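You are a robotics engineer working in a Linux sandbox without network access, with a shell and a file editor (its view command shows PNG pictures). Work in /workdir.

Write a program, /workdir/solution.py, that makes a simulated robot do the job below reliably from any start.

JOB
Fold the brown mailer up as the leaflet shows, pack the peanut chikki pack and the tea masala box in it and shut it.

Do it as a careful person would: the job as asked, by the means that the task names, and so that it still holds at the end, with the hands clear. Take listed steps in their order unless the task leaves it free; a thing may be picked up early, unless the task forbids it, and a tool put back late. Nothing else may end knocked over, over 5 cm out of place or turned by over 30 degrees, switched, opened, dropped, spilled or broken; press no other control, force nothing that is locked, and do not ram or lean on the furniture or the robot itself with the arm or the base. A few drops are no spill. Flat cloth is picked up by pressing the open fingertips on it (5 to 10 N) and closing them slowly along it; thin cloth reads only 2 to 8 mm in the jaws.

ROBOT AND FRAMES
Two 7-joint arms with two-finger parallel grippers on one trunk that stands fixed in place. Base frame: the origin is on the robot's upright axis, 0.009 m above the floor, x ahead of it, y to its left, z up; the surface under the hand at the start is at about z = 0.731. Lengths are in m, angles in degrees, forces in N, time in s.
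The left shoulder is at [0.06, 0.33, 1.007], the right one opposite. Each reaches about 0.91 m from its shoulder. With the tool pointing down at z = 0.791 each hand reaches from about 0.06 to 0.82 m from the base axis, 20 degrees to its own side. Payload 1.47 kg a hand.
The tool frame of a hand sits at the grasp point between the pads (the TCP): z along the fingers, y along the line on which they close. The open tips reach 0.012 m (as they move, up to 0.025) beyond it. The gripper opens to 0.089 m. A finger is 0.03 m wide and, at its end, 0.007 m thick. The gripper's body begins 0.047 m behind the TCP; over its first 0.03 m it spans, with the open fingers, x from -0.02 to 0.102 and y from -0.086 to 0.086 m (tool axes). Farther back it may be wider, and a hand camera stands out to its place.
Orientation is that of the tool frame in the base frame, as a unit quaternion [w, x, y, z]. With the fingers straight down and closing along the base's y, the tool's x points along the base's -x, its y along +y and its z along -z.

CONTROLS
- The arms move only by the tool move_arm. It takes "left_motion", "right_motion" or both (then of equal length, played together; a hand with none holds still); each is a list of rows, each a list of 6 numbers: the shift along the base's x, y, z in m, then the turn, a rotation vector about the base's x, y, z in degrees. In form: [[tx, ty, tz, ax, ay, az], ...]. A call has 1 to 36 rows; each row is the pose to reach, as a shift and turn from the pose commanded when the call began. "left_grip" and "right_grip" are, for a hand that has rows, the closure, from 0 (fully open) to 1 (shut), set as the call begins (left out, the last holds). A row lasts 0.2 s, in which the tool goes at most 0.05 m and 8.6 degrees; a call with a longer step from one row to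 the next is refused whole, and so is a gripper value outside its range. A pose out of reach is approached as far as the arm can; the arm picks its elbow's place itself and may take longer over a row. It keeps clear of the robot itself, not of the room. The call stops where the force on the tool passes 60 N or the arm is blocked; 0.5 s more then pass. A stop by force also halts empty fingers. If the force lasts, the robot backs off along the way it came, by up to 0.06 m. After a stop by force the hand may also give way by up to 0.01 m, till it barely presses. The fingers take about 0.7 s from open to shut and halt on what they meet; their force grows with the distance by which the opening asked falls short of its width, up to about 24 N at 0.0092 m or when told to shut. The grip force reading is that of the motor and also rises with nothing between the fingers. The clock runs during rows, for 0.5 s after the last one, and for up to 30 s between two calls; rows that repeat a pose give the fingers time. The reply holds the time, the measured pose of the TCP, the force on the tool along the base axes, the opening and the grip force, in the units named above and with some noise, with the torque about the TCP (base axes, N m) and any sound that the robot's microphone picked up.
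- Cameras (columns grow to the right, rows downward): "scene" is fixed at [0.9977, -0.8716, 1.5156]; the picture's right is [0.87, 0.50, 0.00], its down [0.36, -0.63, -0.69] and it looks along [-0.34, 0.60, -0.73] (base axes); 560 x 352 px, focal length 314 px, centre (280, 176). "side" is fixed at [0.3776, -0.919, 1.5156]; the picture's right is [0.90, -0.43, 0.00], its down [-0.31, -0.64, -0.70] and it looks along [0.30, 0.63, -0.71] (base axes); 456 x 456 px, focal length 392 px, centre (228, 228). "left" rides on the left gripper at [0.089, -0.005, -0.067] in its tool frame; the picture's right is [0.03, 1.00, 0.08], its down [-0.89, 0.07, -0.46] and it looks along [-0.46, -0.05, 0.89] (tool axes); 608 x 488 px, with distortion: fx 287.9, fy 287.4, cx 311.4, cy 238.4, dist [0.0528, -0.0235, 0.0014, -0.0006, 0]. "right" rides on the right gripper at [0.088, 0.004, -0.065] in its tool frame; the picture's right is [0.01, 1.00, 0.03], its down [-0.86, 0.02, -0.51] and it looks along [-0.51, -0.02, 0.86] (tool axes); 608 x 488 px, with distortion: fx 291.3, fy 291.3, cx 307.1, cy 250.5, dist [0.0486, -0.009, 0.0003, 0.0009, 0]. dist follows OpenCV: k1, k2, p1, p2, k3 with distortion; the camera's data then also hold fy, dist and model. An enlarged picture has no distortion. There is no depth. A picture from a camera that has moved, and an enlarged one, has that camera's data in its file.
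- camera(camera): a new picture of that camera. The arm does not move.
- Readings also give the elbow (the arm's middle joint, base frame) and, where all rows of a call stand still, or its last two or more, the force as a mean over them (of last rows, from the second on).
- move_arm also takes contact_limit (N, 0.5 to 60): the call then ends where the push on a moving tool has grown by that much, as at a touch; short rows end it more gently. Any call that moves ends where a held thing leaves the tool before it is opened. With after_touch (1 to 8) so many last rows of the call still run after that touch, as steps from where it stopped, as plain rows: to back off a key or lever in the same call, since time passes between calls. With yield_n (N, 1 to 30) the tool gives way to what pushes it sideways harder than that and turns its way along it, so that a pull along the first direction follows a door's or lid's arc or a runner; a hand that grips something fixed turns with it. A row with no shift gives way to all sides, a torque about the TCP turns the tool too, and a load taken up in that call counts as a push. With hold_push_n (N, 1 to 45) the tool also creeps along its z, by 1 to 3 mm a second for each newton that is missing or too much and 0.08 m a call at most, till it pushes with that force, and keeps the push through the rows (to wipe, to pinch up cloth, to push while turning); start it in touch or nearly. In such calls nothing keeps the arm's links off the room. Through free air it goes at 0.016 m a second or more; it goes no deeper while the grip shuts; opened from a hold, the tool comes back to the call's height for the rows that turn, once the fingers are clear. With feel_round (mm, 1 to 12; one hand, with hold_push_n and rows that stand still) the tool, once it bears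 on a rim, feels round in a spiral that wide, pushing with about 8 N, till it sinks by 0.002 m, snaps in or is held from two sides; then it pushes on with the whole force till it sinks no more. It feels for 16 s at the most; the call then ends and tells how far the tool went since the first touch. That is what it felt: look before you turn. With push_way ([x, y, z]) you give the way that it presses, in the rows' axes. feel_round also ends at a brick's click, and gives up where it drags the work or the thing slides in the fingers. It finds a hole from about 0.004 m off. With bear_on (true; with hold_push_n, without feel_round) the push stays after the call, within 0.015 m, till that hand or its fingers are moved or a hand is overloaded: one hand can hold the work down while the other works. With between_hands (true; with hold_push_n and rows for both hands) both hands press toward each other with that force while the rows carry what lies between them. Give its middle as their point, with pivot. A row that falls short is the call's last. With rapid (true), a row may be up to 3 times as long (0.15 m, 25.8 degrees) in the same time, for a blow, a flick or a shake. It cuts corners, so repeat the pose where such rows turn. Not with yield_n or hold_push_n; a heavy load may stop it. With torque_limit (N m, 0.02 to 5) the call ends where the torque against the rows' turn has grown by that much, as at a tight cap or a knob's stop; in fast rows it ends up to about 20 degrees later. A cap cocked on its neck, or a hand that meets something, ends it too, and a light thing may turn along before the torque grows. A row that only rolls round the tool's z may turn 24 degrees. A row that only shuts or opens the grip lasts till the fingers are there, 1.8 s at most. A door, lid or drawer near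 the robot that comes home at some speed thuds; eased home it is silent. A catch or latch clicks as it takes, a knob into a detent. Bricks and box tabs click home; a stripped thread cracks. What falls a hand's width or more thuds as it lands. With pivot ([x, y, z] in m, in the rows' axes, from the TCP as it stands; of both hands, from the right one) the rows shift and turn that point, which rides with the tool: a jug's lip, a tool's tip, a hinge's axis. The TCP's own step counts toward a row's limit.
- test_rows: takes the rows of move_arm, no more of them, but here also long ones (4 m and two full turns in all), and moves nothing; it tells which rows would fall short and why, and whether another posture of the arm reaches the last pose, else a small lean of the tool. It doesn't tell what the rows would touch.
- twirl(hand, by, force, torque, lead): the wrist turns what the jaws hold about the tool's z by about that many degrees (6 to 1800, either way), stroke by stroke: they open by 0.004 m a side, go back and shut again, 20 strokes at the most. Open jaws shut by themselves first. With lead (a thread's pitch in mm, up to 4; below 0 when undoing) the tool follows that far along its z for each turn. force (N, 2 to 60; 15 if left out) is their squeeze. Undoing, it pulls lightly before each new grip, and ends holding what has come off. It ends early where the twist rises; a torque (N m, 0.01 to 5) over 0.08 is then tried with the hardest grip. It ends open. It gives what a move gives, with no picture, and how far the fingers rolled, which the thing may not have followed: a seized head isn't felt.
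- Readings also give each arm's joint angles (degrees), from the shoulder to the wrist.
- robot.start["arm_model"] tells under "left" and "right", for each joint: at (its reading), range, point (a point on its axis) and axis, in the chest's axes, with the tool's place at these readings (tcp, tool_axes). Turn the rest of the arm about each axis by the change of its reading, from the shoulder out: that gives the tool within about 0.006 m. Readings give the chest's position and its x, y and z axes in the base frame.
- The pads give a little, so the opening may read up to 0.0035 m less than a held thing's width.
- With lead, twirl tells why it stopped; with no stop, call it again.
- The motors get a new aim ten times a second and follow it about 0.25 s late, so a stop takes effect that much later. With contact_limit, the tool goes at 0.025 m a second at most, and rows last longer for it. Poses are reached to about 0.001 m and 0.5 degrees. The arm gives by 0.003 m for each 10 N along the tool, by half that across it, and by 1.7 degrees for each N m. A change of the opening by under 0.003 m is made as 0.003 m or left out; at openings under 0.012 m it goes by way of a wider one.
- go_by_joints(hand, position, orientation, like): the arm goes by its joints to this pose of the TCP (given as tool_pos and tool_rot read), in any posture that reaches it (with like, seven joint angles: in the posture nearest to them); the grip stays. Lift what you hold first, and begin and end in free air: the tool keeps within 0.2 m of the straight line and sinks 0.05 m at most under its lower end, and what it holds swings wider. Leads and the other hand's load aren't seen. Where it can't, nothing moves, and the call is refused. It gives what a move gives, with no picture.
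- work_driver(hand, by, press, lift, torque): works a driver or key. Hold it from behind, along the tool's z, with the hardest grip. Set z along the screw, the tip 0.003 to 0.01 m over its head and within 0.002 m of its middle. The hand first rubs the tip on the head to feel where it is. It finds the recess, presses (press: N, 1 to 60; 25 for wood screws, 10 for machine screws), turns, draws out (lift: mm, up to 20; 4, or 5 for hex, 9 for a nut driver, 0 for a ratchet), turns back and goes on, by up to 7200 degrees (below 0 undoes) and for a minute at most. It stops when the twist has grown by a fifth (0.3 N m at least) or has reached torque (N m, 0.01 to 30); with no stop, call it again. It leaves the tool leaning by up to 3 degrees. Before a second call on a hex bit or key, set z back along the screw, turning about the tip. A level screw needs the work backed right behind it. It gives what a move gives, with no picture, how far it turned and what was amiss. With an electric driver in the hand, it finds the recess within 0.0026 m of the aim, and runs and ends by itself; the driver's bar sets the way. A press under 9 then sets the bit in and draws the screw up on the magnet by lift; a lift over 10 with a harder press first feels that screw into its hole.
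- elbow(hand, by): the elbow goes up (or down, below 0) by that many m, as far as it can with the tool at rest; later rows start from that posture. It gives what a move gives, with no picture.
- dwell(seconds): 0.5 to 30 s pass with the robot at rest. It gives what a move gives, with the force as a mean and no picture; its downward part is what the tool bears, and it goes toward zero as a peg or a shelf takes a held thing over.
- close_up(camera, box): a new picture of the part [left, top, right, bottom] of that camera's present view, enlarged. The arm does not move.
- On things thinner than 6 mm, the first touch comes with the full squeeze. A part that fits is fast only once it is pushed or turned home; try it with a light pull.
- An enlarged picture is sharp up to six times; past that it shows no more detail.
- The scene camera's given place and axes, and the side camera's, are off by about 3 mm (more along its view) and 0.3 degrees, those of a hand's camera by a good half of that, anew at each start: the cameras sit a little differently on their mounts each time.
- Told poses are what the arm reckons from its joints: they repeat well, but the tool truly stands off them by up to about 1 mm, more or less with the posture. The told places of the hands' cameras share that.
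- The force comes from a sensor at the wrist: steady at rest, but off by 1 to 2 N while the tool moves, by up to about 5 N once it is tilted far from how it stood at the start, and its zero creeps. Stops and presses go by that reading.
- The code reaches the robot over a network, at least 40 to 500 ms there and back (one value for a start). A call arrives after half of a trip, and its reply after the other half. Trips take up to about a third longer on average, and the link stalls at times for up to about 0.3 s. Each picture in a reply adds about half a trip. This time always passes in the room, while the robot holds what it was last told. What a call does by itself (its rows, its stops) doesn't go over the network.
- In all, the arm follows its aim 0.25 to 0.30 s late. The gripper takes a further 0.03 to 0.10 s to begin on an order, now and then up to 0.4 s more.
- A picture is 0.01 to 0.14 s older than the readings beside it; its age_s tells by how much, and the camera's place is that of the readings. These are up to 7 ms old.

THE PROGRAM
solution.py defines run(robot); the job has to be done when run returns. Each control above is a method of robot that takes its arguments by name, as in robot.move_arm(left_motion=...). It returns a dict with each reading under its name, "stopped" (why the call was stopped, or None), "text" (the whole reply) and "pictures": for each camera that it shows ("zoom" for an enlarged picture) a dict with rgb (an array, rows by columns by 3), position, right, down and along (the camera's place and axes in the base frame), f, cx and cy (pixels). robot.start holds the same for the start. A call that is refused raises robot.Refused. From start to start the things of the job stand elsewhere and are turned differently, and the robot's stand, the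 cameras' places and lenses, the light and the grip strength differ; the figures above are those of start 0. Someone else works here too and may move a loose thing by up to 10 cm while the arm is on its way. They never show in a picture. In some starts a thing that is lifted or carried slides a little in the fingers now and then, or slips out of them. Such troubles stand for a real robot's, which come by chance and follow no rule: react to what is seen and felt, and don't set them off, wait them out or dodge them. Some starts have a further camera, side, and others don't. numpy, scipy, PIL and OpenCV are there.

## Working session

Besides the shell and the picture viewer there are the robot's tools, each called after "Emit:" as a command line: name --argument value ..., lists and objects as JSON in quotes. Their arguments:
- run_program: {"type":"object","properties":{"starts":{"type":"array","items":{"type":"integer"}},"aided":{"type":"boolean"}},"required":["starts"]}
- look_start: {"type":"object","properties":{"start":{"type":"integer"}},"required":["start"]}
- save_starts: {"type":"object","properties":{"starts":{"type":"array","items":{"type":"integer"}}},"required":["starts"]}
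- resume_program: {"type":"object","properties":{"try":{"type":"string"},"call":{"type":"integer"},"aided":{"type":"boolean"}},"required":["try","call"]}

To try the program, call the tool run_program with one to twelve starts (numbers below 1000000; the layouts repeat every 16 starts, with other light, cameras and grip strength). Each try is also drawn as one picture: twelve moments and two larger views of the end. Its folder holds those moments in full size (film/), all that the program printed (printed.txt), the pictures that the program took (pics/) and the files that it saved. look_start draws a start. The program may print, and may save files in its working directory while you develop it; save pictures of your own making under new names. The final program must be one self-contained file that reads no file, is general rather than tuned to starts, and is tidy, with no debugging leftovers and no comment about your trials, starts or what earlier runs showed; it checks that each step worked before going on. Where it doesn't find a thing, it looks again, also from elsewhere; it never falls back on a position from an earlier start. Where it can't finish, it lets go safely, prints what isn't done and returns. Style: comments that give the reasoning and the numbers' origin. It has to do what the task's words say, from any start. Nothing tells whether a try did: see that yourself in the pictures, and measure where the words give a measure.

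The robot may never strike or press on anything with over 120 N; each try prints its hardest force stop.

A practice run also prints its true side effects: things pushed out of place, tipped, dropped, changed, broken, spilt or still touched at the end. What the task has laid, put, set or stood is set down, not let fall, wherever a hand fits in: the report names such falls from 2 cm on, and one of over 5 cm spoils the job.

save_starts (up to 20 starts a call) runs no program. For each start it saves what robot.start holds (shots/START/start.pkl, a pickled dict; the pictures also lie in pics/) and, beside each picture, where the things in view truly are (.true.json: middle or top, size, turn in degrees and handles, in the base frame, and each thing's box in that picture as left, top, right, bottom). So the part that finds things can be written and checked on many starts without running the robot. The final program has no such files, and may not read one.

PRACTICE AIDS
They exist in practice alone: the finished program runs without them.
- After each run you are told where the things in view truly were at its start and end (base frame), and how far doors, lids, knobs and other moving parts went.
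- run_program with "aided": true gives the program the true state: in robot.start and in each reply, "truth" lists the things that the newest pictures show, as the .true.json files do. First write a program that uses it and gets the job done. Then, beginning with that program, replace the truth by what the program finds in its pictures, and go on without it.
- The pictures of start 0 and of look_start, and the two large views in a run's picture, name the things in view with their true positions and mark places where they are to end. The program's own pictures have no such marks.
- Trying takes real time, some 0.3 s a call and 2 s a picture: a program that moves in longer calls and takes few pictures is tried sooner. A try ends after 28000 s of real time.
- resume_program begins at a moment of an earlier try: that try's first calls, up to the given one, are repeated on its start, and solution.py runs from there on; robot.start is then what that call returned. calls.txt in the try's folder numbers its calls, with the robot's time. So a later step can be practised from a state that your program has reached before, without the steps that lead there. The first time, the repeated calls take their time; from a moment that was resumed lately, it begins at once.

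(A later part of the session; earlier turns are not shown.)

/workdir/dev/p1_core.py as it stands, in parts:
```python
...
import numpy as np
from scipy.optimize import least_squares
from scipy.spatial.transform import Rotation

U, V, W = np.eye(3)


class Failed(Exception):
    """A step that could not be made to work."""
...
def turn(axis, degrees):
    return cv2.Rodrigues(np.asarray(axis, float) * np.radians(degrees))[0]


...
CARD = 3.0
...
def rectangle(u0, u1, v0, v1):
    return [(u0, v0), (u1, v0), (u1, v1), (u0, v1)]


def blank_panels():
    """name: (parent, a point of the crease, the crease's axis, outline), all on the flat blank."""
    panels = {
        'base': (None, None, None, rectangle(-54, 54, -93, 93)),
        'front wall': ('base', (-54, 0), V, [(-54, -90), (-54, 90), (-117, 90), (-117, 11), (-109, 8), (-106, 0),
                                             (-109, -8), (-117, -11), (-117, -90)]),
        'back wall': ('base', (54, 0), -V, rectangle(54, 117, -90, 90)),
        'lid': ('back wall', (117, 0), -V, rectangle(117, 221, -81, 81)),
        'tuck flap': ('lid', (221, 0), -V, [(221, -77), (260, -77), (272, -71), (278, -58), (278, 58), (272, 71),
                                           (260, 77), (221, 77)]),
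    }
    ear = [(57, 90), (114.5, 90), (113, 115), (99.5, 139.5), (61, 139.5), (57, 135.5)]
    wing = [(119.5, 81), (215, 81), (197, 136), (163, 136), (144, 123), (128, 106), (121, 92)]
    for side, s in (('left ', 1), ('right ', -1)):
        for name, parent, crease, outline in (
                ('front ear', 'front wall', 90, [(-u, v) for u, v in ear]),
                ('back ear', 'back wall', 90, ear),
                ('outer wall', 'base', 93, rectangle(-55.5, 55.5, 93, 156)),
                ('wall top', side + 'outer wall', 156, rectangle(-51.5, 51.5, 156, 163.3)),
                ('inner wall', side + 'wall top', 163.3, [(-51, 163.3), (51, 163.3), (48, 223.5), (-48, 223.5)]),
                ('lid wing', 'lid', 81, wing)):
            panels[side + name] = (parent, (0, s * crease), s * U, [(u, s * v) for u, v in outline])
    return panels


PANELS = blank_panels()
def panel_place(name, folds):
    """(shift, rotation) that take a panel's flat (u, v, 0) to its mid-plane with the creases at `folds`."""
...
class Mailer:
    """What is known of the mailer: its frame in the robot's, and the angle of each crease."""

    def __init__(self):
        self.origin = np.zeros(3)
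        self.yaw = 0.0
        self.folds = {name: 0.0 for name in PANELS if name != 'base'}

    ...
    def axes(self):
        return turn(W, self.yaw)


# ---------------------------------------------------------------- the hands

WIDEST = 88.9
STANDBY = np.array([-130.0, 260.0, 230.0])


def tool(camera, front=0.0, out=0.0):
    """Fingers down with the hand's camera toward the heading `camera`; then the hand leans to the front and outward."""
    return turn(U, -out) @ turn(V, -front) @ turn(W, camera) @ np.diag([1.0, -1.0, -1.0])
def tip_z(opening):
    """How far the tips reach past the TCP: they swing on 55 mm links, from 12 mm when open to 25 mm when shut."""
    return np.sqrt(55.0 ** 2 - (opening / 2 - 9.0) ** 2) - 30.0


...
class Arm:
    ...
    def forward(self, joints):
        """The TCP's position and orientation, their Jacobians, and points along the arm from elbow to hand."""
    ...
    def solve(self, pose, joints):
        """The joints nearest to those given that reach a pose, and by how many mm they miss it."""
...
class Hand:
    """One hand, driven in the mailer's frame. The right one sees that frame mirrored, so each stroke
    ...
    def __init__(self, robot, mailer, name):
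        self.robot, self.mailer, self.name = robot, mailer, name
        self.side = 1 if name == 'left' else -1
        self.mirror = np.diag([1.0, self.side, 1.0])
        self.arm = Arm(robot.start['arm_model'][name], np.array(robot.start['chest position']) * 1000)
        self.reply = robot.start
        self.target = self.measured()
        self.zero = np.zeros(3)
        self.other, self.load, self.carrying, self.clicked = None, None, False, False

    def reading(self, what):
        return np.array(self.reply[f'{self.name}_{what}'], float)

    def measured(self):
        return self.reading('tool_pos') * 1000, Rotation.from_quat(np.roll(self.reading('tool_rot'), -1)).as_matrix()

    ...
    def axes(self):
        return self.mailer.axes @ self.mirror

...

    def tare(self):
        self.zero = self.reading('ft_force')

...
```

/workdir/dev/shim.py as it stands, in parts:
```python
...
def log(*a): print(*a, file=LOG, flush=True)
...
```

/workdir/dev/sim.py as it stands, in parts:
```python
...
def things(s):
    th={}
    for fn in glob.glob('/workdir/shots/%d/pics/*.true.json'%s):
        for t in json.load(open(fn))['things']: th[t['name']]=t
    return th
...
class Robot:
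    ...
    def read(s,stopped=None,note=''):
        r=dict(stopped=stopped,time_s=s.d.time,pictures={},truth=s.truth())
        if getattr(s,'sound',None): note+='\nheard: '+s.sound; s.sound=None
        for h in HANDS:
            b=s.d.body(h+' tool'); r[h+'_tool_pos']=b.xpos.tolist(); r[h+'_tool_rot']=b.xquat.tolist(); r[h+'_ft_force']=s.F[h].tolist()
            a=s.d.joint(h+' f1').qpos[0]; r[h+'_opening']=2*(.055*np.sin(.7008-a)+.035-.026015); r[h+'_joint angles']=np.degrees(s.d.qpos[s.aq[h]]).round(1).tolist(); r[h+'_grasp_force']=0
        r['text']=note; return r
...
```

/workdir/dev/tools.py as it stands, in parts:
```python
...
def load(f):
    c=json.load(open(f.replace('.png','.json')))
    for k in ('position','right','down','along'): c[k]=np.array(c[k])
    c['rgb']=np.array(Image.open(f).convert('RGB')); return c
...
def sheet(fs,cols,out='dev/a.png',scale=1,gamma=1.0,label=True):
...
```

View /workdir/dev/a.png

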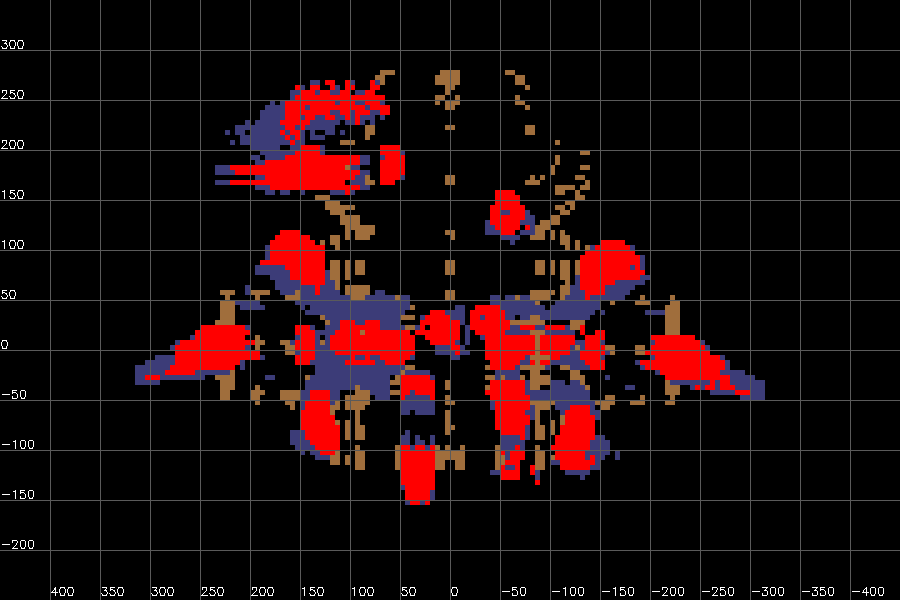

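```bash
cd /workdir; cat > dev/p2_eyes.py <<'E'


# ---------------------------------------------------------------- seeing

def cuboid(*spans):
    return np.stack(np.meshgrid(*spans), -1).reshape(-1, 3).astype(float)


class Pack:
    """A flat carton: the middle of its underside, the heading of its length, and its size."""

    def __init__(self, name, tint, least):
        self.name, self.tint, self.least = name, tint, least
        self.origin, self.yaw, self.size = np.zeros(3), 0.0, np.array(PACK)

    def parts(self):
        return [self.origin + cuboid((-0.5, 0.5), (-0.5, 0.5), (0, 1)) * self.size @ turn(W, self.yaw).T]


class View:
    """A picture from a hand's camera, in colours relative to the table's."""

    def __init__(self, hand):
        picture = hand.robot.camera(camera=hand.name)['pictures'][hand.name]
        self.mount = hand.mount
        self.position = np.array(picture['position']) * 1000
        self.axes = np.array([picture['right'], picture['down'], picture['along']]).T
        self.lens = np.array([[picture['f'], 0, picture['cx'] - 0.5], [0, picture.get('fy', picture['f']), picture['cy'] - 0.5], [0, 0, 1]])
        rgb = cv2.undistort(picture['rgb'].astype(np.float32) + 4, self.lens, np.array(picture.get('dist', np.zeros(5))))
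        self.hidden = rgb.min(axis=2) < 3
        self.hidden |= self.silhouette(hand.parts()[:4] + hand.other.parts())
        self.hidden = cv2.dilate(self.hidden.astype(np.uint8), np.ones((9, 9)), borderValue=1) > 0
        smooth = cv2.GaussianBlur(rgb, (0, 0), 0.8)
        self.rgb, self.masks = rgb, {}
        around = self.project(hand.mailer.origin + cuboid(np.arange(-50, 260, 10), np.arange(-400, 410, 10), 0))
        colours = self.at(smooth, around[~self.at(self.hidden, around)])
        warmth = np.log(colours) @ WARM
        grey = np.median(colours[np.abs(warmth - np.percentile(warmth, 20)) < 0.12], axis=0)
        self.rgb, self.logs = rgb / grey, np.log(np.maximum(smooth, 1) / grey)

    def turned(self):
        return self.axes @ turn(self.mount[3:], 1)

    def project(self, points):
        local = ((points - self.position) @ self.turned() - self.mount[:3]) @ self.lens.T
        return local[..., :2] / np.maximum(local[..., 2:], 10)

    def on_plane(self, pixel, z):
        eye, ray = self.position + self.turned() @ self.mount[:3], self.turned() @ np.linalg.solve(self.lens, (*pixel, 1))
        return eye + ray * (z - eye[2]) / min(ray[2], -0.05)

    def at(self, image, pixels):
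        columns, rows = np.moveaxis(np.clip(np.rint(pixels), 0, np.array(image.shape[1::-1]) - 1).astype(int), -1, 0)
        return image[rows, columns]

    def silhouette(self, parts):
        mask = np.zeros(self.hidden.shape, np.uint8)
        for part in parts:
            if ((part - self.position) @ self.axes[:, 2]).max() > 10:
                cv2.fillConvexPoly(mask, cv2.convexHull((self.project(part) * 8).astype(np.int32)), 1, shift=3)
        return mask > 0

    def coloured(self, thing):
        """Where the picture has the thing's colour, with its print filled in."""
        if thing not in self.masks:
            mask = cv2.morphologyEx((self.logs @ thing.tint > thing.least).astype(np.uint8), cv2.MORPH_CLOSE, np.ones((3, 3)))
            rims, _ = cv2.findContours(mask & ~self.hidden, cv2.RETR_EXTERNAL, cv2.CHAIN_APPROX_SIMPLE)
            self.masks[thing] = cv2.drawContours(0 * mask, [rim for rim in rims if cv2.contourArea(rim) > 80], -1, 1, -1)
        return self.masks[thing]

    def outline(self, thing, reach):
        """Points along the outline that the thing should have, and the picture's edge within `reach` px of each.
        Gives each point's two corners and share between them, its outward normal, the edge, and how far off that is."""
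        parts, rows, first = thing.parts(), [], 0
        for part in parts:
            pixels = self.project(part)
            hull = cv2.convexHull(pixels.astype(np.float32), returnPoints=False)[:, 0]
            for a, b in zip(hull, np.roll(hull, -1)):
                along = pixels[b] - pixels[a]
                length = np.linalg.norm(along)
                rows += [(first + a, first + b, share, *(pixels[a] + share * along), along[1] / length, -along[0] / length)
                         for share in np.arange(2, length - 1, 3) / length]
            first += len(part)
        rows = np.reshape(rows, (-1, 7))
        covered = self.silhouette(parts)
        across = rows[:, None, 3:5] + rows[:, None, 5:] * np.array([-3, 2, 4])[:, None]
        rows = rows[(self.at(covered, across) == (True, False, False)).all(axis=1) & ~self.at(self.hidden, across).any(axis=1)]
        points, normals = rows[:, 3:5], rows[:, 5:]
        # First the nearest step from the thing's colour to another, then the middle of its slope.
        steps = np.arange(-reach - 1, reach + 2)
        inside = self.at(self.coloured(thing), points[:, None] + normals[:, None] * steps[:, None])
        cost = np.where(inside[:, :-1] > inside[:, 1:], np.abs(steps[1:] - 0.5), np.inf)
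        off = steps[1:][cost.argmin(axis=1)] - 0.5
        near = np.arange(-3, 3.1, 0.5)
        profile = map_coordinates(self.rgb @ thing.tint, (points[:, None] + normals[:, None] * (off[:, None] + near)[..., None]).T[::-1], order=1).T
        slope = np.maximum(-np.diff(profile), 1e-6) ** 2
        off += slope @ (near[1:] - 0.25) / slope.sum(axis=1)
        edges = points + normals * off[:, None]
        off[np.isinf(cost.min(axis=1)) | self.at(self.hidden, edges + 2 * normals)] = np.inf
        return rows[:, :2].astype(int), rows[:, 2:3], normals, edges, off

    def agreement(self, thing):
        """The share of the thing's outline that the picture bears out, to 2 px."""
        off = self.outline(thing, 3)[4]
        return np.sum(np.abs(off) < 2) / max(len(off), 30)

    def overlap(self, thing, seen):
        drawn = self.silhouette(thing.parts()) & ~self.hidden
        return np.count_nonzero(drawn & seen) / max(np.count_nonzero(drawn | seen), 1)


def fit(thing, views, free, reaches=(12, 8, 5, 3, 3)):
    """Move the unknowns, each given as (store, key, how far it may be off), till the outline lies on the pictures' edges."""
    prior, slack = np.array([(store[key], slack) for store, key, slack in free]).T
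    x = np.zeros(len(free))

    def misses(x):
        for (store, key, _), value in zip(free, prior + slack * x):
            store[key] = value
        corners, all_misses = np.vstack(thing.parts()), [x]
        for view, (ends, share, normals, edges, off) in zip(views, outlines):
            points = view.project(corners[ends[:, 0]] * (1 - share) + corners[ends[:, 1]] * share)
            miss = ((points - edges) * normals).sum(axis=1)[np.isfinite(off)]
            all_misses.append(miss / np.sqrt(1 + (3 * miss / reach) ** 2))
        return np.concatenate(all_misses)

    for reach in reaches:
        outlines = [view.outline(thing, reach) for view in views]
        x = least_squares(misses, x, max_nfev=5).x
        misses(x)


def placing(thing, mm=10, degrees=5):
    return [(thing.origin, 0, mm), (thing.origin, 1, mm), (vars(thing), 'yaw', degrees)]


def find(thing, view, yaws):
    """Put the thing on the patch of its colour that its silhouette covers best; gives the share that they have in common."""
    count, patches, _, middles = cv2.connectedComponentsWithStats(view.coloured(thing))
    z, best = thing.origin[2], (0.0, thing.yaw, tuple(thing.origin))
    for patch in range(1, count):
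        seen, place = patches == patch, view.on_plane(middles[patch], z)
        if np.linalg.norm(place[:2]) > 950:  # out of reach
            continue
        for thing.yaw in yaws:
            thing.origin[:] = place
            for _ in range(3):
                drawn = cv2.moments((view.silhouette(thing.parts()) & ~view.hidden).astype(np.uint8), True)
                if drawn['m00']:
                    thing.origin += place - view.on_plane(np.array([drawn['m10'], drawn['m01']]) / drawn['m00'], z)
            best = max(best, (view.overlap(thing, seen), thing.yaw, tuple(thing.origin)))
    share, thing.yaw, thing.origin[:] = best
    return share
E
python3 - <<'E'
s=open('/workdir/dev/p1_core.py').read()
s=s.replace("from scipy.optimize","from scipy.ndimage import map_coordinates\nfrom scipy.optimize")
s=s.replace("""[(-54, -90), (-54, 90), (-117, 90), (-117, 11), (-109, 8), (-106, 0),
                                             (-109, -8), (-117, -11), (-117, -90)]),""","rectangle(-117, -54, -90, 90)),")
s=s.replace('''    def __init__(self):
        self.origin = np.zeros(3)
''','''    name, tint, least = 'brown mailer', WARM, 0.33

    def __init__(self):
        self.origin = np.zeros(3)
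''').replace('''        return turn(W, self.yaw)
''','''        return turn(W, self.yaw)

    def parts(self):
        """The corners of each panel, in the robot's frame."""
        parts = []
        for name, (*_, outline) in PANELS.items():
            shift, rotation = panel_place(name, self.folds)
            corners = np.array([(u, v, w) for u, v in outline for w in (-CARD / 2, CARD / 2)])
            parts.append(self.origin + (shift + corners @ rotation.T) @ self.axes.T)
        return parts
''').replace("U, V, W = np.eye(3)\n","U, V, W = np.eye(3)\nWARM, GREEN = np.array([2.0, -1.0, -1.0]), np.array([-1.0, 2.0, -1.0])\nPACK = (86.0, 44.0, 19.0)\n")
s=s.replace("        self.zero = np.zeros(3)\n","        self.zero, self.mount = np.zeros(3), np.zeros(6)\n")
s=s.replace('''    def tare(self):''','''    def parts(self):
        """Boxes round the fingers, knuckles, palm, camera and forearm, in the robot's frame."""
        (position, rotation), half, tip = self.measured(), self.opening / 2, tip_z(self.opening)
        boxes = [cuboid((-x, x), (s * (half - 2), s * y), z) for s in (-1, 1)
                 for x, y, z in ((17, half + 14, (tip - 50, tip + 2)), (10, half / 2 + 66, (-90, tip - 40)))]
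        boxes += [cuboid((-58, 35), (-53, 53), (-170, -45)), cuboid((30, 115), (-20, 20), (-125, -55))]
        limb = self.arm.forward(self.reading('joint angles'))[4]
        return [position + box @ rotation.T for box in boxes] + [point + cuboid(*[(-50, 50)] * 3) for point in limb[:7]]

    def tare(self):''')
open('/workdir/dev/p1_core.py','w').write(s)
E
cat > /tmp/v0.py <<'E'
import sys,pickle,time; sys.path.insert(0,'/workdir/dev')
import sim,tools
exec(''.join(open('/workdir/dev/'+f).read() for f in ('p1_core.py','p2_eyes.py')))
np.set_printoptions(precision=1,suppress=True,linewidth=170)
class R:
    def camera(s,camera): return dict(pictures=s.start['pictures'])
ims=[]
for s in map(int,sys.argv[1:]):
    r=R(); r.start=pickle.load(open('/workdir/shots/%d/start.pkl'%s,'rb')); th=sim.things(s); t=th['brown mailer']; m=Mailer(); z=t['foot_top_z'][0]*1000
    H=[Hand(r,m,h) for h in ('left','right')]; H[0].other,H[1].other=H[::-1]
    for h in H:
        if abs(h.measured()[0][1])>400: continue
        m.origin[:]=570,0,z; t0=time.time(); v=View(h); sh=find(m,v,range(-180,180,10)); fit(m,[v],placing(m,30,10)+[(m.origin,2,10)],(24,16,10,6,3,3))
        out=[s,h.name[0],'%.2f %.2f'%(sh,v.agreement(m)),m.origin-np.r_[np.array(t['centre'][:2])*1000,z],'%.1f'%(m.yaw-t['yaw']-90)]; T=[m]
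        for p in (Pack('peanut chikki pack',WARM,1.25),Pack('tea masala box',GREEN,.3)):
            p.origin[2]=m.origin[2]; sh=find(p,v,range(0,180,15))
            if sh>.3:
                fit(p,[v],placing(p)+[(p.size,i,k) for i,k in enumerate((10,5,2))],(6,4,3)); q=th[p.name]; T.append(p)
                out+=['|',p.name[0],'%.2f %.2f'%(sh,v.agreement(p)),p.origin[:2]-np.array(q['centre'][:2])*1000,'%.0f'%((p.yaw-q['yaw']+90)%180-90),p.size-np.array(q['size'])*1000]
        print(*out,'%.1fs'%(time.time()-t0))
E
python3 /tmp/v0.py 16 17 20 22 23 24 25 26 27 28 29 30 31 33
```

```text
16 l 0.93 0.96 [ 2.3 -0.4  4.3] 0.4 | p 0.87 1.00 [ 1.4 -1.6] -0 [-1.1 -2.4  0.7] | t 0.84 0.98 [-20.6 538.8] 50 [10.4 -7.4 -1.3] 0.7s
16 r 0.94 0.96 [3.9 2.1 1. ] 0.5 | t 0.84 1.00 [4.8 2.7] -0 [-1.7 -1.3 -0. ] 0.4s
17 l 0.98 0.98 [ 4.2 -2.7  0.7] 0.5 | p 0.72 0.80 [ 5.5 -1.2] -5 [ 1.1 -2.3  0.8] | t 0.68 0.57 [ 64.1 622.8] 26 [ -0.7 -13.1  -2.7] 0.7s
17 r 0.97 0.98 [0.3 2.1 6.3] 0.4 | t 0.89 1.00 [-0.6  2.3] -0 [-3.2 -2.9 -0.9] 0.4s
20 l 0.98 0.96 [ 3.1 -0.2  0.4] -0.3 | p 0.77 0.80 [ 2.2 -0.5] -2 [-2.2 -2.3  0.6] | t 0.66 0.27 [  9.6 946.1] 1 [ 5.7 -0.2 -2. ] 0.9s
20 r 0.98 0.96 [1.2 1.  2.5] -0.2 | t 0.86 1.00 [2.  1.1] -0 [-1.8 -0.9 -2. ] 0.4s
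22 r 0.93 0.97 [3.4 2.5 0. ] 0.0 | p 0.92 1.00 [7.2 0.1] -1 [-9.4 -2.1 -0.3] | t 0.94 1.00 [3.  2.5] -0 [-3.6 -1.4 -0.1] 0.7s
23 l 0.90 0.97 [4.7 1.8 0.9] -0.3 | p 0.84 1.00 [3.6 2.9] -0 [-3.2 -3.4  0.5] | t 0.74 1.00 [ 39.7 612. ] -23 [  1.2 -13.7  -4.1] 0.7s
23 r 0.90 0.97 [0.7 2.2 2.3] -0.3 | p 0.67 0.47 [ 4.9 -2.8] -9 [-10.6  -0.6   1.7] | t 0.89 1.00 [1.5 2.4] -1 [-4.4 -1.4 -1.4] 0.7s
24 r 0.95 0.91 [ 1.9 -1.3 -1.9] 0.3 | t 0.84 1.00 [ 2.8 -0.9] 0 [-0.  -0.8 -1.3] 0.5s
25 l 0.92 0.98 [-1.   0.2  1.6] 0.0 | p 0.80 1.00 [-1.4 -0.8] 0 [-3.9 -3.1 -1.1] | t 0.89 1.00 [-0.2  0. ] 0 [-2.8 -1.8 -1.2] 0.7s
25 r 0.94 0.93 [ 0.4 -1.   1.4] 0.1 | p 0.87 1.00 [ 0.8 -0.1] 0 [-2.4 -1.5 -0.6] | t 0.33 0.07 [ 123.4 -607.9] -1 [ 4.8 -2.5 -1.2] 0.7s
26 l 0.98 0.94 [0.7 1.2 2.9] 0.1 | p 0.86 1.00 [-0.5  0.9] 0 [-1.9 -2.5  0.7] | t 0.43 0.76 [-47.7 656.8] 9 [ 6.8 -7.3 -1.3] 0.7s
26 r 0.98 0.98 [ 3.5 -5.5 -0.4] 0.1 | t 0.91 0.93 [  7.  -11.3] 1 [ 5.1 -2.2 -0.7] 0.5s
27 l 0.94 0.97 [ 1.2 -0.8 -0.8] -0.6 | t 0.91 1.00 [2.2 0.5] -1 [-1.4 -1.5 -1.6] 0.5s
28 l 0.96 0.94 [2.1 0.1 0.2] 0.2 | t 0.91 1.00 [ 2.3 -0.4] -0 [-0.7 -1.2 -0.7] 0.5s
28 r 0.98 0.97 [-0.1  1.3  1.6] 0.2 | p 0.82 1.00 [-0.2  0.7] 0 [-1.1 -3.8  1.5] 0.7s
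29 l 0.95 0.89 [ 1.5  2.4 -1.5] 0.0 | p 0.82 1.00 [2.1 2.5] -0 [-1.8 -0.7  0.2] 0.7s
29 r 0.94 0.92 [ 1.6  3.7 -0.5] 0.2 | t 0.90 1.00 [1.5 3.7] -0 [-1.3 -1.1 -1.2] 0.7s
30 l 0.97 0.93 [ 4.3 -0.6  1.1] 0.5 | p 0.75 1.00 [ 2.3 -0.7] 0 [-1.1 -2.8  1. ] 0.7s
30 r 0.96 0.92 [0.2 2.  3. ] 0.5 | t 0.81 1.00 [-0.3  2.3] -0 [-0.9 -2.3 -0.6] 0.5s
31 l 0.96 0.96 [ 2.9 -1.6  2.1] -0.1 | p 0.84 1.00 [ 1.4 -0.9] 0 [-1.6 -1.1 -0. ] 0.8s
31 r 0.94 0.95 [ 2.  -1.4  2.5] -0.3 | t 0.88 1.00 [ 1.9 -2. ] -0 [-2.4 -1.  -1.4] 0.5s
33 l 0.98 0.97 [ 1.8 -3.6  2.3] 0.6 | p 0.74 1.00 [ 0.1 -3.3] -0 [-2.2 -1.8  0.3] 0.7s
33 r 0.97 0.98 [ 4.5 -1.  -1.9] 0.4 | t 0.90 1.00 [ 3.6 -1.2] 0 [-2.  -1.6 -1. ] 0.4s
```

```bash
cd /workdir; cat >> dev/tools.py <<'E'
def overlay(v,things,scale=3,pad=15,crop=None):
    im=np.clip(v.rgb*120,0,255).astype(np.uint8); im[v.hidden]=im[v.hidden]//2+np.array([0,0,70],np.uint8)
    P=v.project(np.vstack((crop or things[0]).parts())); a=np.maximum(P.min(0)-pad,0).astype(int); b=(P.max(0)+pad).astype(int)
    im=cv2.resize(im[a[1]:b[1],a[0]:b[0]],None,fx=scale,fy=scale,interpolation=cv2.INTER_NEAREST if scale>3 else cv2.INTER_LINEAR); q=lambda p:((p-a+.5)*scale-.5).round().astype(np.int32)
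    for t in things:
        for part in t.parts(): cv2.polylines(im,[cv2.convexHull(q(v.project(part)))],True,(255,255,255),1)
        _,_,n,e,off=v.outline(t,3)
        for p,o in zip(e,off): cv2.circle(im,tuple(map(int,q(p))),1,(0,255,0) if abs(o)<2 else (255,0,0),-1)
    return im
E
cat > /tmp/v1.py <<'E'
exec(open('/tmp/v0.py').read().replace("        print(*out","        ims+=[tools.overlay(v,[x],2 if x is m else 7,6) for x in T]\n        print(*out"))
tools.sheet(ims[:3],3,label=False)
E
python3 /tmp/v1.py 25
```

```text
25 l 0.92 0.98 [-1.   0.2  1.6] 0.0 | p 0.80 1.00 [-1.4 -0.8] 0 [-3.9 -3.1 -1.1] | t 0.89 1.00 [-0.2  0. ] 0 [-2.8 -1.8 -1.2] 0.7s
25 r 0.94 0.93 [ 0.4 -1.   1.4] 0.1 | p 0.87 1.00 [ 0.8 -0.1] 0 [-2.4 -1.5 -0.6] | t 0.33 0.07 [ 123.4 -607.9] -1 [ 4.8 -2.5 -1.2] 0.7s
```

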